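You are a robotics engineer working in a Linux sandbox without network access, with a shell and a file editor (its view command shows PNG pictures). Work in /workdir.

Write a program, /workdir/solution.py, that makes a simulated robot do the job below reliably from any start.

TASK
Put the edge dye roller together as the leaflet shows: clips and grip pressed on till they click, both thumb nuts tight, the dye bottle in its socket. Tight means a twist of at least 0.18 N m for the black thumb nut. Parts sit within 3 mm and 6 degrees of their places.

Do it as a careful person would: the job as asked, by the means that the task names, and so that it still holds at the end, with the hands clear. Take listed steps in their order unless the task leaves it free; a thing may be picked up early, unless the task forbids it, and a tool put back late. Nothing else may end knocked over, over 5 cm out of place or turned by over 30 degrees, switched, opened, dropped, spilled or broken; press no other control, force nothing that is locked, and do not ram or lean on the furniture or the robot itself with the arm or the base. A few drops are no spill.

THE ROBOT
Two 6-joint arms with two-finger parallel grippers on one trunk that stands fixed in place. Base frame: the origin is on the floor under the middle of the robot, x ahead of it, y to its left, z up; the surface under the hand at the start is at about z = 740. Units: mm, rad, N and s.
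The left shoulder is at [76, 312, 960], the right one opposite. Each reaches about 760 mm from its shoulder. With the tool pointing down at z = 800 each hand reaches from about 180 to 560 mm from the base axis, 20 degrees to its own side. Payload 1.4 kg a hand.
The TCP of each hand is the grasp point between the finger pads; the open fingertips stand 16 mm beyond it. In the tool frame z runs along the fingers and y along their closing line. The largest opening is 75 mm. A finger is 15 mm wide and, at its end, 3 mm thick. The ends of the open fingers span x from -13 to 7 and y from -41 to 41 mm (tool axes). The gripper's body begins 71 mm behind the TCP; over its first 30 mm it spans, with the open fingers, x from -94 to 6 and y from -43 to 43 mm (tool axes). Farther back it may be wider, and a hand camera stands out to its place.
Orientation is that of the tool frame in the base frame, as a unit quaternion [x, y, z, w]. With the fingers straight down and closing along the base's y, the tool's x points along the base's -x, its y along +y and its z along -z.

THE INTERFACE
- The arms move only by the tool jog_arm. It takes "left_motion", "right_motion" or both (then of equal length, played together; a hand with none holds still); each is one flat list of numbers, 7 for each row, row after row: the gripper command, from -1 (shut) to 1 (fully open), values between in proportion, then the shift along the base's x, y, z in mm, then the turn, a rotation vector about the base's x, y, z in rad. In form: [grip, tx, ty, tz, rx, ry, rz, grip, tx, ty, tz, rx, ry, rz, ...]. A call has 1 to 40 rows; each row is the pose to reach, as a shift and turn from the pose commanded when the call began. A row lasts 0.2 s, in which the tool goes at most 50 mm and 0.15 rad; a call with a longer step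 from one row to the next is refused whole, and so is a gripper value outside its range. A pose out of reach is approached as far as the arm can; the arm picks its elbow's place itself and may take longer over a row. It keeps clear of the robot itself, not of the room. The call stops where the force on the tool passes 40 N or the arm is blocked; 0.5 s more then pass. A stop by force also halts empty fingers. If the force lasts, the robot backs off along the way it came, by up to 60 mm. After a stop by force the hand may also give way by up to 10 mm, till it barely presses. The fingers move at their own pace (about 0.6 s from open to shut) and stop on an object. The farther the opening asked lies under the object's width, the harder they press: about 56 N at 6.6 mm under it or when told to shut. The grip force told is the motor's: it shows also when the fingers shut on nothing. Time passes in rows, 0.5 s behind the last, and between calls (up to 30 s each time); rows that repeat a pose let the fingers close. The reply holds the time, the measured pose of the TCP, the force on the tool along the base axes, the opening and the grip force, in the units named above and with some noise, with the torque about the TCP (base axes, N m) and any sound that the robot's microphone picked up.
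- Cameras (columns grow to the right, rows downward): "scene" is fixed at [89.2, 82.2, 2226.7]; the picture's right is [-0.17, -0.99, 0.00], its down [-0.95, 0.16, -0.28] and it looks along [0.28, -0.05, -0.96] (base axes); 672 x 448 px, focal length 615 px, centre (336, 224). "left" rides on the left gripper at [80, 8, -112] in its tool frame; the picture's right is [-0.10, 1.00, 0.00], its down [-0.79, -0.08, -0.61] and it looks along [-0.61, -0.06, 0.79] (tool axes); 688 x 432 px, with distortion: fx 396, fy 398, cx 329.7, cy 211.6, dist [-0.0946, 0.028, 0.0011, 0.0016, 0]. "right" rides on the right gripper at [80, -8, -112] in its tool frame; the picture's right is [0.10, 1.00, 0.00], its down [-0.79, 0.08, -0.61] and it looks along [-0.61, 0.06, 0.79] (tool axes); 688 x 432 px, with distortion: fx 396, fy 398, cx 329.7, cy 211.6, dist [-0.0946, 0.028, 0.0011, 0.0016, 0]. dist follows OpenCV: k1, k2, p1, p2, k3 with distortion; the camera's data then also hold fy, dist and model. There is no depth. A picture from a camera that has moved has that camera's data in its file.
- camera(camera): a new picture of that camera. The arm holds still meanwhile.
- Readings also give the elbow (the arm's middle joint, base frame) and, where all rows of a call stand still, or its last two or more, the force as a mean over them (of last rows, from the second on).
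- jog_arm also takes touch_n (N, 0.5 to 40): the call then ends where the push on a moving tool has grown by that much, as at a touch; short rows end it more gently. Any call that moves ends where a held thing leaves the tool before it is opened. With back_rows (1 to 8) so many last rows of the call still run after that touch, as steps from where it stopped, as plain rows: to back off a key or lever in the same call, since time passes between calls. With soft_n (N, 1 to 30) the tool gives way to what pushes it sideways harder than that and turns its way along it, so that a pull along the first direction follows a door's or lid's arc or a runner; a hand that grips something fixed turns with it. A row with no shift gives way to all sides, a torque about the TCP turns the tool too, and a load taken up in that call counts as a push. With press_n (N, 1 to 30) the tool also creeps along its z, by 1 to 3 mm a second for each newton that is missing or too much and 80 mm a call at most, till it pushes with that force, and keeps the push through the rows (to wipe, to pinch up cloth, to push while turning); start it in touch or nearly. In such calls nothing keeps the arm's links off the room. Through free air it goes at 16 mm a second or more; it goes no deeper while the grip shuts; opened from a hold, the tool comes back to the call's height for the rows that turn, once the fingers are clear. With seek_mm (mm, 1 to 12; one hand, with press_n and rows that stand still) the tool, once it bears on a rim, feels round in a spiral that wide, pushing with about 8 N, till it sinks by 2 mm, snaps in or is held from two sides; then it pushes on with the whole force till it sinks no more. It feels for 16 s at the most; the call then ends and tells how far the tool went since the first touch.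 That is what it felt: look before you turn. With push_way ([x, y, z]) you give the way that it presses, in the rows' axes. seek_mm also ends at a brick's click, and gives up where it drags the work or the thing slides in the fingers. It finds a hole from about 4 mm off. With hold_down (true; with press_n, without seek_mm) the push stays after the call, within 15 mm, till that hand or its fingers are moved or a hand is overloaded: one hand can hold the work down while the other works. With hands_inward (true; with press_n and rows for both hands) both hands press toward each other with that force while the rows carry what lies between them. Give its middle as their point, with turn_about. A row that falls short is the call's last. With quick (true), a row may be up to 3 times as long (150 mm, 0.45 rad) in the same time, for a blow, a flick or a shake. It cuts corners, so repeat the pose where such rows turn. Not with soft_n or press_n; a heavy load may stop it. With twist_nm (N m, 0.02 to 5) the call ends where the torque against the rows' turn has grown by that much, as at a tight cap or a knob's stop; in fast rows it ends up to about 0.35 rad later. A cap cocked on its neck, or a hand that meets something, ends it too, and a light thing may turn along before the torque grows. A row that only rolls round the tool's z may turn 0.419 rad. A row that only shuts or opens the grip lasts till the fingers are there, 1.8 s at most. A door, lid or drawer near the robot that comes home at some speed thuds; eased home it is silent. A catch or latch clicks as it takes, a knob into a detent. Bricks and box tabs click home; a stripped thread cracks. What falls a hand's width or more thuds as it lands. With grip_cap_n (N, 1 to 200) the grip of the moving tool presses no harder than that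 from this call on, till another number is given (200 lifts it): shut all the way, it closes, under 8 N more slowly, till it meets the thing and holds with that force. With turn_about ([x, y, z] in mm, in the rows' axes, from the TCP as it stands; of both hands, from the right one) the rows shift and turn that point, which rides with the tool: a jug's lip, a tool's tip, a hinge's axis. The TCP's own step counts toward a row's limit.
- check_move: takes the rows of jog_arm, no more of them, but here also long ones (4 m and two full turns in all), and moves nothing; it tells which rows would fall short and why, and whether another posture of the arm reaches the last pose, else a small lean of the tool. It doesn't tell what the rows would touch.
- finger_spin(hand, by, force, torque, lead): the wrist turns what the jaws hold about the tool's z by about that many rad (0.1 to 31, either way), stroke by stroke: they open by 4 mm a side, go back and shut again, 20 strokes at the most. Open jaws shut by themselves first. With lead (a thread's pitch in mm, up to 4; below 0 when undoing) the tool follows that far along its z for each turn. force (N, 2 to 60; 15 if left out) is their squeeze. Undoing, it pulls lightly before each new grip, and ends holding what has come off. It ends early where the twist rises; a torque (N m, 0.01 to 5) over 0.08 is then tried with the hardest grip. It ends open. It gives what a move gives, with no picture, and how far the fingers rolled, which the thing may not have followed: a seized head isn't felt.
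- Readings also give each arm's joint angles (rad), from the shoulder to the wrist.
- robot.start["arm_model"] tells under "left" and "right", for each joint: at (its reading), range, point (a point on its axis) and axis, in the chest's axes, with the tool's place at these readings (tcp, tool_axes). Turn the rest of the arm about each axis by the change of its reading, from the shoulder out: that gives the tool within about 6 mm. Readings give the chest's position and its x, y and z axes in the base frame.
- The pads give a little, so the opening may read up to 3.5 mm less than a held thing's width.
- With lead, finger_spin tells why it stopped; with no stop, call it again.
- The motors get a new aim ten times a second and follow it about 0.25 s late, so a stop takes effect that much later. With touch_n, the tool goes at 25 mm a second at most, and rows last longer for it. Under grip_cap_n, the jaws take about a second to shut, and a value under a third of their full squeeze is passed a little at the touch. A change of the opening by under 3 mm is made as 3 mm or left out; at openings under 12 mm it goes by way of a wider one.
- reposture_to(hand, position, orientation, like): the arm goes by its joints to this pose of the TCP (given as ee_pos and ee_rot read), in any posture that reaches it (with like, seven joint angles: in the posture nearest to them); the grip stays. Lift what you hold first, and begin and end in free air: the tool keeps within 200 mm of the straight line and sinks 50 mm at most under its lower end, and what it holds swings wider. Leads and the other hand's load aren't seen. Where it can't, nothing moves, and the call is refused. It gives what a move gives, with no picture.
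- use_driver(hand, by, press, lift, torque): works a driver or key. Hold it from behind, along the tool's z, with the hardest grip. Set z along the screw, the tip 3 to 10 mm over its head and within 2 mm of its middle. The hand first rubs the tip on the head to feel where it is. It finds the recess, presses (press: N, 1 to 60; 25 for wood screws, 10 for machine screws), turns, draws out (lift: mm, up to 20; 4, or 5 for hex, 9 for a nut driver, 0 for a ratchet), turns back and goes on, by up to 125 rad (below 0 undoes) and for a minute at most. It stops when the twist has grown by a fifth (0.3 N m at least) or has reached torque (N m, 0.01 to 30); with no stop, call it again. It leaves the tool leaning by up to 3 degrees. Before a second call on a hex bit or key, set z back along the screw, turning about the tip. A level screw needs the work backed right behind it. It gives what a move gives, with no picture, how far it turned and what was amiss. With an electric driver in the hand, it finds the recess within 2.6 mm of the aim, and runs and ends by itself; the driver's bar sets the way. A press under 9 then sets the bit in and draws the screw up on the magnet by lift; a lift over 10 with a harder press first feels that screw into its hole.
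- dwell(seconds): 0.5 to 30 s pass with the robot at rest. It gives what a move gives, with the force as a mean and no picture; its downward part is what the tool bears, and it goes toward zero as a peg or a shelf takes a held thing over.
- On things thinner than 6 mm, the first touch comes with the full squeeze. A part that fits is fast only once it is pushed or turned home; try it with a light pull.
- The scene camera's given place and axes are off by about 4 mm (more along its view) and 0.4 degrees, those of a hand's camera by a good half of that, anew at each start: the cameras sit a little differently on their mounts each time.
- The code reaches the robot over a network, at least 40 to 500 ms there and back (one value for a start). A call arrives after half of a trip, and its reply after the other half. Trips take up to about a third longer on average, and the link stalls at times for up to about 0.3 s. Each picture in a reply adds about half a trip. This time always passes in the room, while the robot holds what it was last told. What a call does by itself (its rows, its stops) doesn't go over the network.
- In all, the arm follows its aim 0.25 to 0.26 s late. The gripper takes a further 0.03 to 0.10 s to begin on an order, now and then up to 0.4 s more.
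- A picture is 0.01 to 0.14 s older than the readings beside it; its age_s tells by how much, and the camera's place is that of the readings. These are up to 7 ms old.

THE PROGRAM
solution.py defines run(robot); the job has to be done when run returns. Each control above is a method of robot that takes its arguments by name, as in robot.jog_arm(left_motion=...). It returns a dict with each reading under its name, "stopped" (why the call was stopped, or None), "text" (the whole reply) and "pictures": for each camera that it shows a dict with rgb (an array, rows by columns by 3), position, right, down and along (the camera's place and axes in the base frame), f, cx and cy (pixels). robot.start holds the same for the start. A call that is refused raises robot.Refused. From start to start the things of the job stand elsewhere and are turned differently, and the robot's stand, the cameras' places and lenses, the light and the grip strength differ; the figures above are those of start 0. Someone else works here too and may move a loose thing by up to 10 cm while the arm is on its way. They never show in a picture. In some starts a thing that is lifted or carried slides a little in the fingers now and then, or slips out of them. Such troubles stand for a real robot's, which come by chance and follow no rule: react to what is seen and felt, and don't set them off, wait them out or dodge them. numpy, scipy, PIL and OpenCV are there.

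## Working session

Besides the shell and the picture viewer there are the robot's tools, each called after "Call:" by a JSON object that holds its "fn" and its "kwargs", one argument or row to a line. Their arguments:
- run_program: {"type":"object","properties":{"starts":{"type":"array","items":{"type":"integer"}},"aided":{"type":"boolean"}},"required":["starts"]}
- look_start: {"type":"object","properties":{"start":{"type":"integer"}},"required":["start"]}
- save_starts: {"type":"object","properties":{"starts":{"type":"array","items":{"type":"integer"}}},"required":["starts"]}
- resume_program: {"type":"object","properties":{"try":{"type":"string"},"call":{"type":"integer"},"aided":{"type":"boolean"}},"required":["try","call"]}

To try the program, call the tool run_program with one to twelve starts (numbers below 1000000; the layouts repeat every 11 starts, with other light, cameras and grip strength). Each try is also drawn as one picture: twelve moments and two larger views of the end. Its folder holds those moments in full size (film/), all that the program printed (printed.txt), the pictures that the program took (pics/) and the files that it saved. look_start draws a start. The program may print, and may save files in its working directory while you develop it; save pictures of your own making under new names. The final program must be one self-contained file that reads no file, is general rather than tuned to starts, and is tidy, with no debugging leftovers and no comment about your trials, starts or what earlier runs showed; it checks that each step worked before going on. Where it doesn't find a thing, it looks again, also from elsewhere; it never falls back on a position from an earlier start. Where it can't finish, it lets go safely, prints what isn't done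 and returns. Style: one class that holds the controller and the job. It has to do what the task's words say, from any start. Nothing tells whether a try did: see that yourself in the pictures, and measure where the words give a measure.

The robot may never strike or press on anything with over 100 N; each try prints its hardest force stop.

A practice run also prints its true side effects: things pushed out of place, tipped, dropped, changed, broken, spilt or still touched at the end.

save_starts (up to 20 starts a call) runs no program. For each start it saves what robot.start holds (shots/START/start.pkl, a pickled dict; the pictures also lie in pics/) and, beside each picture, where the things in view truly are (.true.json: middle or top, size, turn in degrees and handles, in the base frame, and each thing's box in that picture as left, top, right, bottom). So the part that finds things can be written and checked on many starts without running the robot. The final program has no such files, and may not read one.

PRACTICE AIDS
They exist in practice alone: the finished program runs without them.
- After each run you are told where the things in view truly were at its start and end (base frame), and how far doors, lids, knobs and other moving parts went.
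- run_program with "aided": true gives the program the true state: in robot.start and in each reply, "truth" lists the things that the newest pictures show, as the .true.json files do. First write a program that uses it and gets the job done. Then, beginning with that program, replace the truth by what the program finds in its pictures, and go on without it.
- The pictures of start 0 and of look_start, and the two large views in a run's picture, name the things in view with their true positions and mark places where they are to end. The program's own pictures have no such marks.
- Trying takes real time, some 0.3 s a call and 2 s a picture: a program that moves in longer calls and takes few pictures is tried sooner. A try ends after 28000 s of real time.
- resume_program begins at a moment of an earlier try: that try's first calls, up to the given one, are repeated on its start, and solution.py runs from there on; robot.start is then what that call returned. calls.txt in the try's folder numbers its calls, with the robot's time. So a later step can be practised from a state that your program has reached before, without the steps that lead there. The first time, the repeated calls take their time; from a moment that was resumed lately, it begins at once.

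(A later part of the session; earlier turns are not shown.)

```bash
cd /workdir; ls; wc -l src/*.py dev/*.py; cat src/a_geom.py
```

```text
dev
old
pics
runs
shots
solution.py
src
start0
tmp
   341 src/a_geom.py
   172 src/b_parts.py
   236 src/c_arm.py
   190 src/d_see.py
  1058 src/e_job.py
    67 dev/ba.py
     8 dev/ed.py
    17 dev/env.py
    61 dev/fing.py
    86 dev/lib.py
    26 dev/mock.py
    10 dev/mv.py
    14 dev/ov.py
    17 dev/probe_body.py
    54 dev/shapes0.py
     9 dev/sheet.py
    86 dev/sim.py
    19 dev/tab.py
    44 dev/vis.py
    81 dev/wrap.py
  2596 total
from collections import Counter
from functools import cache
from itertools import product
from types import SimpleNamespace as Record

import cv2
import numpy as np
from scipy.ndimage import gaussian_filter1d
from scipy.spatial import ConvexHull
from scipy.spatial.transform import Rotation

X, Y, Z = np.eye(3)
inv = np.linalg.inv
norm = np.linalg.norm
rad = np.radians


# ---------------------------------------------------------------- geometry

def unit(v):
    return np.asarray(v, float) / (norm(v, axis=-1, keepdims=True) + 1e-12)


def rot(vector):
    return cv2.Rodrigues(np.array(vector, float))[0]


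def turn(axis, degrees):
    return rot(np.asarray(axis) * rad(degrees))


def rotvec(R):
    return Rotation.from_matrix(R[:3, :3]).as_rotvec()


def frame(p=(0, 0, 0), R=None):
    M = np.eye(4)
    M[:3, 3] = p
    if R is not None:
        M[:3, :3] = R
    return M


def carry(M, points):
    return np.asarray(points, float) @ M[:3, :3].T + M[:3, 3]


def shifted(M, by):
    return frame(M[:3, 3] + by, M[:3, :3])


def nudged(M, twist):
    """M turned about its own origin by twist[3:] and shifted by twist[:3] (outer axes)."""
    return frame(M[:3, 3] + twist[:3], rot(twist[3:]) @ M[:3, :3])


def gap(A, B):
    """The twist that takes pose B to pose A."""
    return np.r_[A[:3, 3] - B[:3, 3], rotvec(A[:3, :3] @ B[:3, :3].T)]


def lever(offset):
    """Carries a twist over to a point that lies offset from its own."""
    A = np.eye(6)
    A[:3, 3:] = np.cross(np.eye(3), offset).T
    return A


def in_axes(R):
    return np.kron(np.eye(2), R[:3, :3])


def doubt(shift, lift, tilt, yaw):
    """A covariance of a pose, from mm sideways and upward and degrees of tilt and yaw."""
    return np.diag(np.square([shift, shift, lift, rad(tilt), rad(tilt), rad(yaw)]))


def distance(A, B):
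    """How far apart two poses are, a radian counting as 300 mm."""
    twist = gap(A, B)
    return max(norm(twist[:3]), 300 * norm(twist[3:]))


def heading(v):
    return np.degrees(np.arctan2(v[1], v[0]))


def angle(a, b):
    return np.degrees(np.arccos(np.clip(unit(a) @ unit(b), -1, 1)))


def swing(a, b):
    """The shortest turn that takes direction a to direction b."""
    return turn(unit(np.cross(a, b)), angle(a, b))


# ---------------------------------------------------------------- shapes
# A shape is a union of convex solids, with points sampled along its edges.

TONES = dict(table=(200, 200, 190), green=(52, 95, 70), wood=(170, 120, 66), red=(175, 48, 43),
             black=(45, 45, 47), blue=(40, 78, 155), brass=(175, 130, 25), cream=(200, 197, 182),
             brown=(52, 32, 28), white=(200, 200, 205), steel=(np.nan,) * 3)


def hull(corners, tone, step=3.0, edges=True):
    corners = np.array(corners, float)
    planes = np.unique(ConvexHull(corners).equations.round(4) + 0.0, axis=0)
    on = np.abs(corners @ planes[:, :3].T + planes[:, 3]) < 0.03
    rows = []
    for i in range(len(planes) if edges else 0):
        for j in range(i):
            both = corners[on[:, i] & on[:, j]]
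            if len(both) == 2:
                n = max(1, round(norm(both[1] - both[0]) / step))
                for s in (np.arange(n) + 0.5) / n:
                    rows.append([both[0] + s * (both[1] - both[0]), unit(both[1] - both[0]),
                                 planes[i, :3], planes[j, :3]])
    middle = corners.mean(axis=0)
    return Record(planes=planes, corners=corners, tone=tone, rows=np.reshape(rows, (-1, 4, 3)), hole=False,
                  middle=middle, radius=norm(corners - middle, axis=1).max())


def box(xs, ys, zs, tone, step=3.0, edges=True):
    return hull([(x, y, z) for x in xs for y in ys for z in zs], tone, step, edges)


def rod(centre, axis, span, radius, tone, step=3.0, hole=False):
    """A cylinder, or a cone where two radii are given; a hole shows its rims and hides nothing."""
    u = unit(np.cross(axis, Y if abs(axis[2]) > 0.9 else Z))
    v = np.cross(axis, u)
    radii = np.broadcast_to(radius, 2)
    ends = [np.array(centre, float) + s * axis for s in span]

    def spoke(a):
        return np.cos(a) * u + np.sin(a) * v

    def side(a):
        return unit(spoke(a) + axis * (radii[0] - radii[1]) / (span[1] - span[0]))

    rows = []
    for end, r, sign in zip(ends, radii, (-1, 1)):
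        for a in np.linspace(0, 2 * np.pi, max(12, round(2 * np.pi * r / step)), endpoint=False):
            rows.append([end + r * spoke(a), spoke(a + np.pi / 2), sign * axis, -side(a) if hole else side(a)])
    n = max(2, round((span[1] - span[0]) / step))
    for a in np.arange(0 if hole else 30) * np.pi / 15:
        p, q = (end + r * spoke(a) for end, r in zip(ends, radii))
        for s in (np.arange(n) + 0.5) / n:
            rows.append([p + s * (q - p), unit(q - p), side(a - np.pi / 30), side(a + np.pi / 30)])
    corners = [end + r * spoke(a) for end, r in zip(ends, radii) for a in np.arange(12) * np.pi / 6]
    solid = hull(corners, tone, edges=False)
    solid.rows, solid.hole = np.array(rows), hole
    return solid


def set_off(solid, by):
    planes = np.c_[solid.planes[:, :3], solid.planes[:, 3] - solid.planes[:, :3] @ by]
    return Record(planes=planes, corners=solid.corners + by, tone=solid.tone, middle=solid.middle + by,
                  radius=solid.radius)


def depth_in(solid, points):
    return -(points @ solid.planes[:, :3].T + solid.planes[:, 3]).max(axis=-1)


def shape(*parts):
    """Joins solids and drops the edges that the union hides or smooths over."""
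    solids = [s for s in parts if not s.hole]
    rows, tones = [], []
    for part in parts:
        p, _, n1, n2 = part.rows.transpose(1, 0, 2)
        keep = np.ones(len(p), bool)
        if not part.hole:
            others = [s for s in solids if s is not part]
            alike = [s for s in others if s.tone == part.tone]

            def inside(a, b, among):
                return sum((depth_in(s, p + 0.2 * (a * n1 + b * n2)) > 0 for s in among), np.zeros(len(p))) > 0

            keep = ~inside(1, 1, others) | (inside(1, -1, others) != inside(-1, 1, others))
            keep &= inside(1, 1, others) | ~(inside(1, -1, alike) | inside(-1, 1, alike))
        rows.append(part.rows[keep])
        tones += [TONES[part.tone]] * keep.sum()
    corners = np.concatenate([s.corners for s in solids])
    middle = (corners.min(axis=0) + corners.max(axis=0)) / 2
    return Record(solids=solids, rows=np.concatenate(rows), tones=np.reshape(tones, (-1, 3)), corners=corners,
                  middle=middle, radius=norm(corners - middle, axis=1).max())


def first_hits(items, eye, points):
    """Where the rays from eye through points first meet the placed shapes: fraction of the way, and tone."""
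    rays = points - eye
    reach = np.full(len(points), np.inf)
    tones = np.tile(np.array(TONES['table'], float), (len(points), 1))
    for form, pose in items:
        start, local = (eye - pose[:3, 3]) @ pose[:3, :3], rays @ pose[:3, :3]
        ways = unit(local)

        def passing(ball):
            to = ball.middle - start
            return np.flatnonzero(to @ to - (ways @ to) ** 2 < ball.radius ** 2)

        for solid in form.solids if len(passing(form)) else ():
            near = passing(solid)
            if not len(near):
                continue
            slope = local[near] @ solid.planes[:, :3].T + 1e-12
            t = -(solid.planes[:, :3] @ start + solid.planes[:, 3]) / slope
            enter = np.where(slope < 0, t, 0).max(axis=1)
            hit = (enter < np.where(slope > 0, t, np.inf).min(axis=1)) & (enter < reach[near])
            reach[near[hit]] = enter[hit]
            tones[near[hit]] = TONES[solid.tone]
    return reach, tones


# ---------------------------------------------------------------- pictures

def project(picture, camera, points):
    """Pixels and depths of points, seen from the camera pose."""
    c = carry(inv(camera), points)
    depth = np.maximum(c[..., 2], 1.0)
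    x, y = np.clip(c[..., 0] / depth, -1.5, 1.5), np.clip(c[..., 1] / depth, -1.5, 1.5)
    k1, k2, p1, p2, k3 = picture.get('dist', np.zeros(5))
    r2 = x * x + y * y
    gain = 1 + r2 * (k1 + r2 * (k2 + r2 * k3))
    u = x * gain + 2 * p1 * x * y + p2 * (r2 + 2 * x * x)
    v = y * gain + p1 * (r2 + 2 * y * y) + 2 * p2 * x * y
    pixels = np.stack([u * picture['f'] + picture['cx'], v * picture.get('fy', picture['f']) + picture['cy']], -1)
    return pixels, c[..., 2]


def sight(picture, camera, pixels):
    """Unit rays through pixels."""
    K = np.array([[picture['f'], 0, picture['cx']], [0, picture.get('fy', picture['f']), picture['cy']], [0, 0, 1]])
    flat = cv2.undistortPoints(np.reshape(pixels, (-1, 1, 2)).astype(float), K,
                               np.array(picture.get('dist', np.zeros(5)), float))[:, 0]
    return unit(np.c_[flat, np.ones(len(flat))] @ camera[:3, :3].T)


def given_camera(picture):
    axes = np.array([picture['right'], picture['down'], picture['along']]).T
    return frame(picture['position'], Rotation.from_matrix(axes).as_matrix())


def in_frame(picture, pixels, depth, border=3):
    height, width = picture['rgb'].shape[:2]
    return (depth > 30) & (pixels > border).all(-1) & (pixels < (width - border, height - border)).all(-1)


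def outline(picture, camera, form, pose, scene, border=3):
    """The edge points of a placed shape that the camera should see, and the colour step due at each."""
    eye = camera[:3, 3]
    p = carry(pose, form.rows[:, 0])
    along, n1, n2 = (form.rows[:, k] @ pose[:3, :3].T for k in (1, 2, 3))
    way = unit(eye - p)
    f1, f2 = (n1 * way).sum(1), (n2 * way).sum(1)
    rim = f1 * f2 < 0
    pixels, depth = project(picture, camera, p)
    crease = (f1 > 0.06) & (f2 > 0.06) & ((n1 * n2).sum(1) < 0.9)
    end_on = np.abs((along * way).sum(1)) > 0.97
    k = np.flatnonzero((rim | crease) & in_frame(picture, pixels, depth, border) & ~end_on)
    across = unit(np.cross(along[k], way[k]))
    across *= np.sign((across * (n1 + n2)[k]).sum(1, keepdims=True) + 1e-9)
    beside = np.where(rim[k], depth[k] * 1.2 / picture['f'], 0)
    reach, tones = first_hits(scene, eye, p[k] + across * beside[:, None])
    clear = (1 - reach) * depth[k] < np.where(rim[k], 2.2, 0.7)
    due = np.where(rim[k, None], tones - form.tones[k], np.nan)
    k, across, due = k[clear], across[clear], due[clear]
    run = unit(project(picture, camera, p[k] + 0.5 * along[k])[0] - pixels[k])
    normal = run[:, ::-1] * (1, -1)
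    step = ((project(picture, camera, p[k] + 0.1 * across)[0] - pixels[k]) * normal).sum(1, keepdims=True) * 10
    return Record(points=p[k], pixels=pixels[k], normal=normal * np.sign(step), due=due, rim=rim[k],
                  tones=form.tones[k], gain=across * np.abs(step))


def edge_marks(picture, line, span, count=5):
    """For each outline point the likeliest edges within span pixels across it: offsets and strengths."""
    offsets = np.arange(-span - 3, span + 3.01, 0.5)
    grid = line.pixels[:, None] + offsets[None, :, None] * line.normal[:, None]
    run = (line.normal[:, ::-1] * (1, -1))[:, None]
    strips = [cv2.remap(picture['levels'], (grid + s * run).astype(np.float32), None, cv2.INTER_LINEAR,
                        borderMode=cv2.BORDER_REPLICATE) for s in (-1.3, 0, 1.3)]
    colours = sum(strips) / 3
    slope = gaussian_filter1d(colours, 1.3, axis=1, order=1) * 2
    askew = norm(gaussian_filter1d(strips[2] - strips[0], 1.3, axis=1), axis=2) / 2.6
    contrast = np.nan_to_num(norm(line.due, axis=1))[:, None]
    known = contrast > 45
    size = norm(slope, axis=2)
    alike = (slope * unit(np.nan_to_num(line.due))[:, None]).sum(2) / (size + 1e-6)
    fits = np.where(known, np.clip(0.25 + 1.5 * alike, 0.03, 1), 1)
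    floor = 1.5 + 0.025 * colours.mean(axis=2) + 0.025 * contrast * known
    a, b, c = size[:, :-2], size[:, 1:-1], size[:, 2:]
    strength = np.where((b > a) & (b >= c) & (np.abs(offsets[1:-1]) <= span),
                        (fits * size ** 2 / (size ** 2 + floor ** 2 + 5 * askew ** 2))[:, 1:-1], 0)
    where = offsets[1:-1] + 0.25 * np.clip((a - c) / np.minimum(a - 2 * b + c, -1e-6), -1, 1)
    best = np.argsort(-strength, axis=1)[:, :count]
    return np.take_along_axis(where, best, 1), np.take_along_axis(strength, best, 1)


def support(where, strength, moved, blur):
    """How well marks lie on an outline that was moved across itself, and each mark's share in that."""
    near = strength * np.exp(-0.5 * ((where - moved[:, None]) / blur) ** 2)
    total = near.sum(1) + 0.12
    return near.max(1), near / total[:, None]


def best_shift(J, where, strength, root, mean, span, rng):
    """The parameter change (prior: mean, and root of the covariance) that lays an outline on marks within span.

    Returns the change and the information that the picture gives about it."""
    A = J @ root
    rest = J @ mean
    worth = min(1.0, 6.0 / np.sqrt(len(J)))

    def settle(e):
        for blur in (1.8, 1.4, 1.1, 0.9, 0.8, 0.7):
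            share = support(where, strength, A @ e + rest, blur)[1]
            w = share.sum(1) * worth / blur ** 2
            aim = (share * where).sum(1) / (share.sum(1) + 1e-9) - rest
            e = np.linalg.solve((A.T * w) @ A + np.eye(6), A.T @ (w * aim))
        fit = support(where, strength, A @ e + rest, 1.0)[0]
        return worth * np.log(fit + 0.2).sum() - 0.5 * e @ e, e, w

    def scattered(seeds, count, pixels):
        scatter = np.linalg.cholesky(inv(A.T @ A / len(A) * 6 / pixels ** 2 + np.eye(6)))
        steps = rng.normal(size=(count * len(seeds), 6)) * rng.uniform(0.4, 1.3, (count * len(seeds), 1))
        return np.r_[seeds, np.repeat(seeds, count, axis=0) + steps @ scatter.T]

    kept = here = np.linalg.solve(root, -mean)[None]
    if span > 5:
        bins = np.arange(-span - 6, span + 6, 0.5)
        few = rng.permutation(len(J))[:240]
        for count, pixels, blur, keep in ((1800, span * 0.7, max(1.8, span / 6), 40),
                                          (30, span * 0.3, max(1.5, span / 9), 20), (30, span * 0.15, 1.2, 4)):
            tries = scattered(kept, count, pixels)
            table = np.log(0.2 + (strength[few, :, None] * np.exp(
                -0.5 * ((where[few, :, None] - bins) / blur) ** 2)).max(1))
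            at = np.clip((tries @ A[few].T + rest[few] - bins[0]) * 2 + 0.5, 0, len(bins) - 1).astype(int)
            score = table[np.arange(len(few)), at].mean(1) * len(J) * worth - 0.5 * (tries ** 2).sum(1)
            kept = tries[np.argsort(-score)[:keep]]
        kept = np.r_[here, kept]
    _, e, w = max(map(settle, kept), key=lambda r: r[0])
    return root @ e + mean, (J.T * w) @ J
```

```bash
cd /workdir; cat src/b_parts.py
```

```text
# ---------------------------------------------------------------- the kit
# Each part is described as it sits in the finished roller, in the base's axes.

TABLE = 740.0
ORIGIN = np.zeros(3)
SIDES = (-1, 1)
LEVEL = np.eye(3)


def pinch(point, axis, width, face, cost=0.0):
    """Two opposite faces for the pads: where to aim, the closing line, and the faces' extent (low, high)."""
    return Record(point=np.array(point, float), axis=axis, width=width, face=np.array(face, float), cost=cost)


def kind(name, parts, seats=(), pinches=(), rests=(LEVEL,), falls=(), fold=1, axis=Z, weight=0.0, way=-Z, entry=0.0,
         stop=0.0, drop=0.0, slack=(1.2, 1.2), play=(0.7, 0.7, 0.3, 0.4, 0.4, 0.6), press=(), host=None):
    """A sort of thing.

    rests: ways to set it down; falls: other ways it may lie; fold: the order of its symmetry about axis.
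    It goes in along way. It meets a rim at entry before its seat, unless it is within slack (along x, and across), and
    slides in till stop before it, the last drop of that by itself. play: how loosely it sits, in mm and degrees;
    press: the forces to try till it snaps; host: the sort that takes it."""
    form = shape(*parts)
    return Record(name=name, form=form, laden=form, middle=form.middle, radius=form.radius, weight=weight,
                  seats=[frame(p) for p in seats], pinches=pinches, rests=rests, falls=falls, axis=axis, round=fold > 2,
                  spins=np.array([frame(R=turn(axis, 360 * k / fold)) for k in range(fold)]),
                  way=way, entry=entry, stop=stop, drop=drop, slack=np.array(slack), press=press, host=host,
                  play=np.diag(np.r_[play[:3], rad(play[3:])] ** 2), riders=(), grasps=None)


def base_solids():
    solids = [box((-79.6, 79.6), (-99.8, 99.8), (0, 11.3), 'green', 4),
              rod((30.2, 78.2, 0), Z, (11.3, 27.6), 20.4, 'green'),
              rod((30.2, 78.2, 0), Z, (11.3, 27.6), 16.5, 'green', hole=True)]
    for s in SIDES:
        y, wall = 36.5 * s, (11.3, 25.3)
        solids += [box((62.7 * s, 77.7 * s), (-13.6, 39.7), (11.3, 67.4), 'green'),
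                   rod((70 * s, 28, 0), Z, (67.4, 87.1), 2.6, 'steel', 2),
                   box((49.2 * s, 52.9 * s), (-19.7, 19.7), (11.3, 16.8), 'green'),
                   box((-12, 12), (99.8 * s, 122.2 * s), (0, 2.9), 'steel')]
        for t in SIDES:
            solids += [box((-49.7, 49.7), (y + 5.5 * t, y + 9.4 * t), wall, 'green'),
                       box((45.7 * t, 49.7 * t), (y - 5.5, y + 5.5), wall, 'green')]
    return solids


BASE = kind('base', base_solids())
PARTS_BOARD = kind('parts board', [
    box((-85, 85), (-145, 145), (0, 8.3), 'wood', 5),
    *[box((-65, 5), (y + 5.5 * s, y + 11.3 * s), (8.3, 20), 'wood', 5) for y in (25, -35) for s in SIDES],
    *[box((60 + 3 * s, 60 + 9 * s), (y - 4, y + 4), (8.3, 19), 'wood', 5) for y in (15, -45) for s in SIDES],
    *[box((x, x + 10), (-120, -100), (8.3, 17), 'wood', 5) for x in (-70, -50, 0, 20)]])
ROLLER_REST = kind('roller rest', [
    box((-90, 90), (-150, 150), (0, 8.3), 'wood', 5),
    *[box((40.4 * s, 50 * s), (-145, -20.4), (8.3, 20.2), 'wood', 5) for s in SIDES],
    *[box((-50 + 5 * s, -50 + 18 * s), (y - 4, y + 4), (8.3, 44), 'wood', 5) for y in (55, 135) for s in SIDES],
    *[box((40 + 13 * s, 40 + 17 * s), (117, 146), (8.3, 14), 'wood', 5) for s in SIDES]])
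TROUGH = kind('trough', [
    box((-46, 46), (-24, 24), (0, 2), 'cream'),
    *[box((-47.8, 47.8), (24 * s, 25.8 * s), (0, 27.6), 'cream') for s in SIDES],
    *[box((46 * s, 47.8 * s), (-24, 24), (0, 27.6), 'cream') for s in SIDES]],
    seats=[(0, 0, 12)], fold=2, weight=0.4, entry=14, slack=(1.3, 1.3), play=(0.8, 0.8, 0.3, 0.4, 0.4, 0.9),
    pinches=[pinch((0, 0, 23), Y, 52, ((-48, 0, 0), (48, 0, 28))),
             *[pinch((47 * s, 0, 21), X, 2, ((47 * s, -24, 2), (47 * s, 24, 28)), 3) for s in SIDES],
             pinch((0, 25, 21), Y, 2, ((-46, 25, 2), (46, 25, 28)), 3)])
CHEEK = kind('cheek', [
    box(xs, (-5, 5), (0, top), 'steel', 2) for xs, top in
    (((-45, -12.9), 46), ((-12.9, -3.3), 32), ((-3.3, 22.7), 46), ((22.7, 29), 30), ((29, 45), 46))],
    seats=[(0, -36.5, 12), (0, 36.5, 12)], weight=1.1, entry=14, slack=(0.9, 0.8), play=(0.5, 0.4, 0.3, 2, 0.4, 0.4),
    pinches=[pinch((4, 0, 39), Y, 10, ((-3, 0, 0), (22, 0, 46)))])
ROLLER = kind('roller', [
    rod(ORIGIN, Y, (-9.8, 9.8), 27.9, 'brass'), rod(ORIGIN, Y, (-63.4, 46.2), 4, 'steel', 2),
    *[rod((0, 28 * s, 0), Y, (-2.3, 2.3), 6.4, 'steel', 2) for s in SIDES]],
    seats=[(-8, 0, 48)], fold=24, axis=Y, weight=4.0, entry=16.5, slack=(1.0, 1.3), play=(0.7, 1.2, 0.3, 0.4, 0.4, 0.7),
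    host=CHEEK, pinches=[pinch((0, 0, 16), Y, 20, ((-14, 0, 5), (14, 0, 26)))])
WIPER = kind('wiper', [box((-2.5, 2.5), (-46, 46), (0, 15), 'black', 2),
                       box((-2.5, 2.5), (-13.5, 13.5), (15, 24), 'black', 2)],
             seats=[(25.9, 0, 42)], fold=2, weight=0.1, entry=16, slack=(0.8, 9), play=(0.6, 1.8, 0.3, 0.4, 2, 0.6),
             host=CHEEK,
             pinches=[pinch((0, 0, 19), X, 5, ((0, -13, 0), (0, 13, 24))),
                      pinch((0, 0, 20), Y, 27, ((-2.5, 0, 15), (2.5, 0, 24)), 0.5)])
CLIP = kind('clip', [box((-13.8, 13.8), (-6.8, 6.8), (6, 14), 'red', 1.5),
                     box((-3.7, 3.7), (-3.9, 3.9), (0, 6), 'red', 1.5)],
            seats=[(-8, -36.5, 53), (-8, 36.5, 53)], fold=2, weight=0.05, entry=5, stop=1.2, slack=(1.1, 9),
            play=(0.8, 1.5, 0.6, 2, 1, 2), press=(22, 26, 30), host=CHEEK,
            rests=(LEVEL, turn(X, 180), turn(X, 90)), falls=(turn(Y, 90), turn(Y, 28)),
            pinches=[*[pinch((x, 0, 10 + x / 5), Y, 14, ((-14, 0, 6), (14, 0, 14)), x / 8) for x in (0, 7)],
                     *[pinch((0, 0, z), X, 28, ((0, -7, 6), (0, 7, 14)), cost) for z, cost in ((10, 0.3), (7, 0.9))]])
GRIP = kind('grip', [rod(ORIGIN, Y, (-9.8, 9.8), 16, 'black', 2),
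                     rod(ORIGIN, Y, (-4, 9.8), 4.2, 'black', 1.5, hole=True)],
            seats=[(-8, -60, 48)], fold=24, axis=Y, weight=0.2, way=Y, entry=14, play=(1, 2.5, 0.6, 0.8, 0.4, 0.8),
            press=(16, 20, 24, 28), host=ROLLER,
            rests=(LEVEL, turn(X, 90), turn(X, -90)),
            pinches=[pinch(ORIGIN, X, 32, ((0, -10, -2), (0, 10, 2)))])
PLATE = kind('plate', [
    *[box(xs, ys, (0, 4.8), 'steel') for xs, ys in (((-80, 80), (-29, -23.6)), ((-80, 80), (1.5, 29)),
                                                    ((-80, -31.4), (-23.6, 1.5)), ((15, 80), (-23.6, 1.5)))],
    *[rod((70 * s, 17, 0), Z, (0, 4.8), 3.8, 'steel', 1.5, hole=True) for s in SIDES]],
    seats=[(0, 11, 68.2)], weight=3.0, entry=19, drop=4,
    pinches=[pinch((x, 0, 1), Y, 58, ((-80, 0, 0), (80, 0, 5))) for x in (0, 12)])
FENCE = kind('fence', [
    box((-80, 80), (-13.5, 13.5), (0, 3.8), 'blue'), box((-35.6, 35.6), (-13.5, -8.6), (3.8, 20), 'blue'),
    *[rod((70 * s, 1.5, 0), Z, (0, 3.8), 3.8, 'blue', 1.5, hole=True) for s in SIDES]],
    seats=[(0, 26.5, 73)], weight=0.4, entry=14.5, pinches=[pinch((0, -11, 13), Y, 5, ((-35, -11, 4), (35, -11, 20)))])
NUT = kind('nut', [rod(ORIGIN, Z, (12.6, 24.6), 13.7, 'black', 2), rod(ORIGIN, Z, (0, 12.6), 9.15, 'steel', 2),
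                   rod(ORIGIN, Z, (0, 24.6), 3.1, 'black', 1.5, hole=True)],
           seats=[(-70, 28, 77.5), (70, 28, 77.5)], fold=24, weight=0.3, entry=10, stop=6, slack=(1.4, 1.4),
           play=(0.4, 0.4, 2.5, 1, 1, 1),
           rests=(LEVEL, turn(X, 180), turn(X, 90)), falls=(turn(X, 70),),
           pinches=[pinch((0, 0, 19), Y, 27, ((-3, 0, 12.6), (3, 0, 25))),
                    pinch((0, 0, 6), Y, 18, ((-2, 0, 0), (2, 0, 12.6)), 1)])
BOTTLE = kind('bottle', [
    rod(ORIGIN, Z, span, radius, tone) for span, radius, tone in
    (((0, 19.8), 16, 'brown'), ((19.8, 54.5), 16, 'white'), ((54.5, 59), 16, 'brown'), ((59, 69.2), (16, 8.8), 'brown'),
     ((69.2, 80.6), 8.8, 'white'), ((80.6, 97), (4.1, 1.8), 'white'))],
    seats=[(30.2, 78.2, 12)], fold=24, weight=0.6, entry=15.6, slack=(0.9, 0.9), play=(0.4, 0.4, 0.3, 0.8, 0.8, 1),
    rests=(LEVEL, turn(X, 90)),
    pinches=[pinch((0, 0, z), Y, 32, ((-2, 0, 2), (2, 0, 59))) for z in (50, 36)])

STEPS = (TROUGH, CHEEK, ROLLER, WIPER, CLIP, GRIP, PLATE, FENCE, NUT, BOTTLE)
FIXTURES = (BASE, PARTS_BOARD, ROLLER_REST)
LOOSE = (BOTTLE, TROUGH, NUT, CLIP)


def stow(board, *riders):
    """Tells which parts lie ready on a board, and where."""
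    forms = [(board.form, ORIGIN)] + [(sort.form, np.array(place, float)) for sort, place in riders]
    board.riders = riders
    board.laden = Record(solids=[set_off(solid, place) for form, place in forms for solid in form.solids],
                         rows=np.concatenate([form.rows + np.outer((1, 0, 0, 0), place) for form, place in forms]),
                         tones=np.concatenate([form.tones for form, _ in forms]),
                         middle=board.middle, radius=board.radius)


stow(PARTS_BOARD, (CHEEK, (-30, 25, 9)), (CHEEK, (-30, -35, 9)), (WIPER, (60, -15, 9)))
stow(ROLLER_REST, (ROLLER, (-50, 95, 41)), (GRIP, (40, 131, 25)), (PLATE, (0, -51, 21)), (FENCE, (0, -125, 21)))


def lowest(form, pose):
    return carry(pose, form.corners)[:, 2].min()


def resting(sort, R, place):
    """The pose of a part turned by R, with its middle over place and its lowest point at place's height."""
    pose = frame(place - R @ sort.middle, R)
    return shifted(pose, Z * (place[2] - lowest(sort.form, pose)))


def nearest_spin(sort, pose, other):
    """Of the poses that look the same as this one, the one that is turned most like the other."""
    same = pose @ sort.spins
    return same[np.argmax((same[:, :3, :3] * other[:3, :3]).sum(axis=(1, 2)))]


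def misplacement(sort, pose, due):
    """The twist from where a part should be to where it is, leaving out turns that don't show."""
    if sort.round:
        pose = frame(pose[:3, 3], swing(due[:3, :3] @ sort.axis, pose[:3, :3] @ sort.axis) @ due[:3, :3])
    return gap(nearest_spin(sort, pose, due), due)


def stances(sort, step, fallen=True):
    """The distinct orientations in which a part can lie on a level surface, step degrees apart."""
    if not sort.seats:
        return [turn(Z, yaw) for yaw in np.arange(-48, 49, step)]
    found = []
    for R in sort.rests + sort.falls * fallen:
        period = 360 / len(sort.spins) if abs((R @ sort.axis)[2]) > 0.99 else 360
        found += [turn(Z, yaw) @ R for yaw in np.arange(0, period - 1e-6, step)]
    return found
```

```bash
cd /workdir; cat src/c_arm.py
```

```text
# ---------------------------------------------------------------- the arm and its hand

DOWN = np.diag([-1.0, 1.0, -1.0])
UPPER_ARM, FOREARM, WRIST_LINK, ELBOW_BEND, SHOULDER_OUT = 264.0, 252.24, 74.0, 0.2402, 20.0
WRIST_TO_TCP = np.array([44.0, 0.0, 166.3])
LIMITS = np.array([(-1.6, 1.6), (-0.6, 1.9), (0.42, 2.8), (-1.5, 1.5), (-1.5, 1.5), (-2.03, 2.03)])
STIFFNESS = np.array([80.0, 80.0, 80.0, 10.0, 10.0, 10.0])
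DRAG = np.array([3.5, -8.0, 8.0, 6.0, -5.0, 5.0]) * 1e-3
FLAW_DOUBT = np.square(np.r_[[rad(1.9)] * 6, [rad(2.4)] * 4, [2.2] * 3, [rad(0.7)] * 3, [1.9 / 300] * 9,
                             [1.0] * 3, [rad(0.2)] * 3])
FLAWS = len(FLAW_DOUBT)
TRUNK_FRONT, TRUNK_TOP = 160.0, 870.0
HAND_CORNERS = np.array([(x, y * side, z) for side in SIDES for x, y, z in (
    (7, 41, 16), (10, 60, -60), (-102, 60, -45), (-90, 45, -215), (0, 45, -215), (106, 24, -100), (106, 24, -138))], float)
WIDEST = 75.0
FINGERTIP = 16.0
LEAN_STEP = 7.5


def forward(shoulder, q):
    a, b, t = q[1], q[1] + q[2] - ELBOW_BEND, q[1] + q[2] + q[3]
    out = SHOULDER_OUT + UPPER_ARM * np.sin(a) + FOREARM * np.sin(b) + WRIST_LINK * np.sin(t)
    up = UPPER_ARM * np.cos(a) + FOREARM * np.cos(b) + WRIST_LINK * np.cos(t)
    R = rot(Z * q[0]) @ rot(Y * (t - np.pi)) @ rot(X * q[4]) @ rot(Z * q[5]) @ DOWN
    return frame(shoulder + (out * np.cos(q[0]), out * np.sin(q[0]), up) + R @ WRIST_TO_TCP, R)


def inverse(shoulder, poses, offsets=0.0):
    """Joint angles for tool poses, and the room left to the joints' limits and the trunk (negative: out of reach)."""
    R, (low, high) = poses[..., :3, :3], LIMITS.T + offsets
    wrist = poses[..., :3, 3] - R @ WRIST_TO_TCP - shoulder
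    az = np.arctan2(wrist[..., 1], wrist[..., 0])
    c, s = np.cos(az), np.sin(az)
    across = c[..., None] * R[..., 1, :] - s[..., None] * R[..., 0, :]
    t = np.pi + np.arctan2(-c * R[..., 0, 2] - s * R[..., 1, 2], -R[..., 2, 2])
    out = np.hypot(wrist[..., 0], wrist[..., 1]) - SHOULDER_OUT - WRIST_LINK * np.sin(t)
    up = wrist[..., 2] - WRIST_LINK * np.cos(t)
    stretch = (out ** 2 + up ** 2 - UPPER_ARM ** 2 - FOREARM ** 2) / (2 * UPPER_ARM * FOREARM)
    longest = np.cos(low[2] - ELBOW_BEND)
    bend = np.arccos(np.clip(stretch, -1, longest))
    a = np.arctan2(out, up) - np.arctan2(FOREARM * np.sin(bend), UPPER_ARM + FOREARM * np.cos(bend))
    q = np.stack([az, a, bend + ELBOW_BEND, t - a - bend - ELBOW_BEND, np.arcsin(np.clip(across[..., 2], -1, 1)),
                  np.arctan2(-across[..., 0], across[..., 1])], -1)
    room = np.minimum(q - low, high - q)
    room[..., 2] = np.minimum(high[2] - q[..., 2], (longest - stretch) * 2)
    ahead, above = (poses[..., k, 3:] + R[..., k, :] @ HAND_CORNERS.T - edge
                    for k, edge in ((0, TRUNK_FRONT), (2, TRUNK_TOP)))
    return q, np.minimum(room.min(-1), (np.maximum(ahead, above).min(-1) - 25) / 150)


def jacobian(shoulder, q):
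    here = forward(shoulder, q)
    outward, across = np.array([np.cos(q[0]), np.sin(q[0]), 0]), np.array([-np.sin(q[0]), np.cos(q[0]), 0])
    a, b, t = q[1], q[1] + q[2] - ELBOW_BEND, q[1] + q[2] + q[3]
    links = [SHOULDER_OUT * outward] + [size * (np.sin(lean) * outward + np.cos(lean) * Z)
                                        for size, lean in ((UPPER_ARM, a), (FOREARM, b), (WRIST_LINK, t))]
    pivots = shoulder + np.cumsum([np.zeros(3), *links, np.zeros(3)], axis=0)
    axes = np.array([Z, across, across, across, np.sin(t) * Z - np.cos(t) * outward, -here[:3, 2]])
    return np.r_[np.cross(axes, here[:3, 3] - pivots).T, axes.T]


def joint_flaws(shoulder, pose):
    J = jacobian(shoulder, inverse(shoulder, pose)[0])
    return np.c_[J, J[:, 1:5] * J[2, 1:5] / 1000]


@cache
def mid_flaws(*shoulder):
    middle = np.add(shoulder, (340, -50 * np.sign(shoulder[1]), -110))
    return middle, joint_flaws(np.array(shoulder), frame(middle, aimed(0, 10, 0))) * np.repeat((1, 0), 3)[:, None]


def flaw_basis(shoulder, pose):
    """How the true tool pose departs from the read one: by the joints' offsets and sag, by a shift and turn of the
    whole arm, by a warp of its space, and by what is left over here and now."""
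    middle, there = mid_flaws(*shoulder)
    warp = np.kron(pose[:3, 3] - middle, np.eye(6, 3))
    return np.c_[joint_flaws(shoulder, pose) - there, np.eye(6), warp, np.eye(6)]


def within_reach(shoulder, pose):
    """The pose, moved level along the arm and tipped as far as it takes to reach it."""
    if inverse(shoulder, pose)[1] >= 0.015:
        return pose
    outward = unit((pose[:3, 3] - shoulder) * (1, 1, 0))
    shifts, tips = np.arange(-120, 121, 3), np.arange(-24, 25, 1.5)
    tries = np.array([[nudged(pose, np.r_[ORIGIN, np.cross(Z, outward) * rad(tip)])] * len(shifts) for tip in tips])
    tries[..., :3, 3] += np.outer(shifts, outward)
    worth = np.minimum(inverse(shoulder, tries)[1], 0.015) * 1e4 - np.hypot(shifts, 4 * tips[:, None])
    return tries[np.unravel_index(worth.argmax(), worth.shape)]


def eased(length, pace):
    """Fractions of a move, one a row, that speed up to pace mm a row and slow down again."""
    for count in range(1, 200):
        steps = np.minimum(np.minimum(np.arange(count) + 1, count - np.arange(count)) * pace / 3, pace)
        if steps.sum() >= length:
            break
    return np.cumsum(steps) / steps.sum()


def line_to(start, end, pace):
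    return [nudged(start, gap(end, start) * s) for s in eased(distance(start, end), pace)]


def aimed(azimuth, pitch, roll):
    return turn(Z, azimuth) @ turn(Y, -pitch) @ turn(Z, roll) @ DOWN


def finger_shape(side):
    """The part of a finger that the hand's camera sees, with its pad in the plane y = 0."""
    knee = [(7.05, 0.06, -11), (7.05, 7.54, -11), (-29.5, 0.9, -11), (-29.5, 2.9, -11)]
    tip = [(x, y, 16.1) for x in (-5.4, 6.9) for y in (0.06, 2.84)]
    root = [(7.5, 0.06, -50), (7.5, 23.4, -50), (-40.2, 0.9, -30), (-40.2, 2.9, -30)]
    form = shape(hull(np.array(tip + knee) * (1, side, 1), 'black', 1.5),
                 hull(np.array(knee + root) * (1, side, 1), 'black', 3))
    x, z = form.rows[:, 0, 0], form.rows[:, 0, 2]
    seen = (z > -45) & ((z > -27) | (x > 0))
    form.rows, form.tones = form.rows[seen], form.tones[seen]
    return form


FINGERS = {side: finger_shape(side) for side in SIDES}
KNUCKLES = {side: shape(hull(np.array([(x, y, z) for x, z in ((8, -46), (8, -75), (-100, -75), (-100, -40), (-60, -30),
                                                              (-40, -22)) for y in (-0.5, 25 if z < -39 else 6)])
                             * (1, side, 1), 'black', edges=False)) for side in SIDES}
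PALM = shape(box((-100, 10), (-64, 64), (-100, -60), 'black', edges=False))


def hand_items(tool, opening):
    """The hand as placed shapes that can hide things from its camera."""
    return [(PALM, tool)] + [(forms[side], tool @ frame((0, side * opening / 2, 0)))
                             for side in SIDES for forms in (FINGERS, KNUCKLES)]


def along_line(corners, step):
    corners = np.array(corners, float)
    return np.concatenate([np.linspace(a, b, int(norm(b - a) / step) + 2) for a, b in zip(corners, corners[1:])])


def lattice(low, high, step):
    axes = [np.linspace(a, b, int((b - a) / step + 0.999) + 1) for a, b in zip(low, high)]
    return np.stack(np.meshgrid(*axes), -1).reshape(-1, 3)


FINGER_SKIN = np.concatenate([
    along_line([(7, 0, -20), (7, 0, 16), (-5.4, 0, 16), (-30, 0, -10)], 3.5),
    along_line([(7, 7.5, -11), (7, 2.9, 16), (-5.4, 2.9, 16), (-30, 5, -10)], 3.5),
    along_line([(7, 7.5, -11), (8, 24, -52), (9, 24, -70)], 6), along_line([(7, 0, -20), (9, 0, -60)], 8),
    along_line([(-30, 2, -10), (-48, 3, -23), (-68, 4, -33), (-102, 5, -41), (-102, 24, -56), (8, 24, -52)], 7),
    along_line([(-30, 7, -11), (-50, 20, -42)], 7), along_line([(-12, 6, -4), (-20, 21, -45)], 7)])
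HAND_SKIN = np.concatenate([
    lattice((-100, -48, -62), (12, 48, -62), 20), lattice((12, -48, -95), (12, 48, -75), 20),
    lattice((-100, -48, -95), (-100, 48, -95), 20), along_line([(-10, 0, -114), (70, 0, -114)], 9),
    lattice((66, -24, -138), (106, 24, -100), 14), lattice((-90, -45, -215), (0, 45, -125), 45)])


def skin(opening):
    """Points on the hand's outside, in the tool frame."""
    return np.concatenate([(FINGER_SKIN + Y * opening / 2) * (1, side, 1) for side in SIDES] + [HAND_SKIN])


def on_pad(points):
    """Whether points, given in the tool frame, lie within a pad's outline."""
    x, z = points[..., 0], points[..., 2]
    return (x < 6.5) & (z < 15.5) & (z > -14) & (x > z - 20.5)


def grasp(sort, p, pose):
    """A tool pose in a part's frame, with the middle of the pads' hold and a cost for how weak that is."""
    face = lattice(*p.face, 1.5)
    held = face[on_pad(carry(inv(pose), face))]
    extent = np.sqrt(held.var(axis=0).sum()) if len(held) > 3 else 0.0
    points = carry(pose, np.r_[skin(p.width + 3), skin(p.width + 10)])
    points = points[norm(points - sort.middle, axis=1) < sort.radius + 2]
    free = extent > 1.7 and not any((depth_in(solid, points) > -1.2).any() for solid in sort.form.solids)
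    return Record(pose=pose, pinch=p, spot=held.mean(axis=0) if len(held) else p.point,
                  cost=p.cost + (3.5 / extent) ** 2 if free else np.inf)


def grasps_of(sort):
    """All grasps of a part; those that follow each other differ by one step of lean about the closing line."""
    if sort.grasps is None:
        sort.grasps = []
        for p, depth, flip, lean in product(sort.pinches, (1, 3, 5.5, 8.5, 12.5), SIDES, np.arange(0, 360, LEAN_STEP)):
            z = turn(p.axis, lean) @ -Z
            R = np.array([np.cross(p.axis * flip, z), p.axis * flip, z]).T
            sort.grasps.append(grasp(sort, p, frame(p.point - R @ (0.5, 0, FINGERTIP - depth), R)))
    return sort.grasps


# ---------------------------------------------------------------- free space
# What stands on the table is kept as a map of heights, one cell a square millimetre.

MAP_CORNER, MAP_SIZE = np.array([130, -840]), (800, 1680)
MARGINS = (1, 2, 4, 8)


def height_maps(items):
    """The heights of placed shapes, grown by each of MARGINS."""
    tops = np.full(MAP_SIZE, TABLE, np.float32)
    for form, pose in items:
        for solid in form.solids:
            corners = carry(pose, solid.corners)[:, :2] - MAP_CORNER
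            (x0, y0), (x1, y1) = (np.clip(np.round(c), 0, MAP_SIZE).astype(int)
                                  for c in (corners.min(axis=0), corners.max(axis=0) + 1))
            normals = solid.planes[:, :3] @ pose[:3, :3].T
            offsets = solid.planes[:, 3] - normals @ pose[:3, 3]
            x, y = np.arange(x0, x1)[:, None] + MAP_CORNER[0], np.arange(y0, y1) + MAP_CORNER[1]
            top, bottom = np.full((2, x1 - x0, y1 - y0), np.inf) * np.reshape((1, -1), (2, 1, 1))
            for n, d in zip(normals, offsets):
                z = -(n[0] * x + n[1] * y + d) / (n[2] if abs(n[2]) > 1e-4 else 1e-4)
                top, bottom = (top, np.maximum(bottom, z)) if n[2] < -1e-4 else (np.minimum(top, z), bottom)
            tops[x0:x1, y0:y1] = np.maximum(tops[x0:x1, y0:y1], np.where(top > bottom, top, 0))
    return [cv2.dilate(tops, cv2.getStructuringElement(cv2.MORPH_ELLIPSE, (2 * m + 1,) * 2)) + m for m in MARGINS]


def height_at(heights, points):
    cells = np.clip(np.round(points[..., :2] - MAP_CORNER), 0, np.subtract(MAP_SIZE, 1)).astype(np.int32)
    return heights[cells[..., 0], cells[..., 1]]


def clearance(maps, poses, points):
    """For each pose the widest of MARGINS that the points, riding with it, keep from everything; else 0."""
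    room = np.zeros(len(poses))
    for first in range(0, len(poses), 500):
        left = np.arange(first, min(first + 500, len(poses)))
        block = poses[left].astype(np.float32)
        placed = points.astype(np.float32) @ block[:, :3, :3].transpose(0, 2, 1) + block[:, None, :3, 3]
        for margin, heights in zip(MARGINS, maps):
            free = (placed[..., 2] >= height_at(heights, placed)).all(axis=1)
            left, placed = left[free], placed[free]
            room[left] = margin
    return room
```

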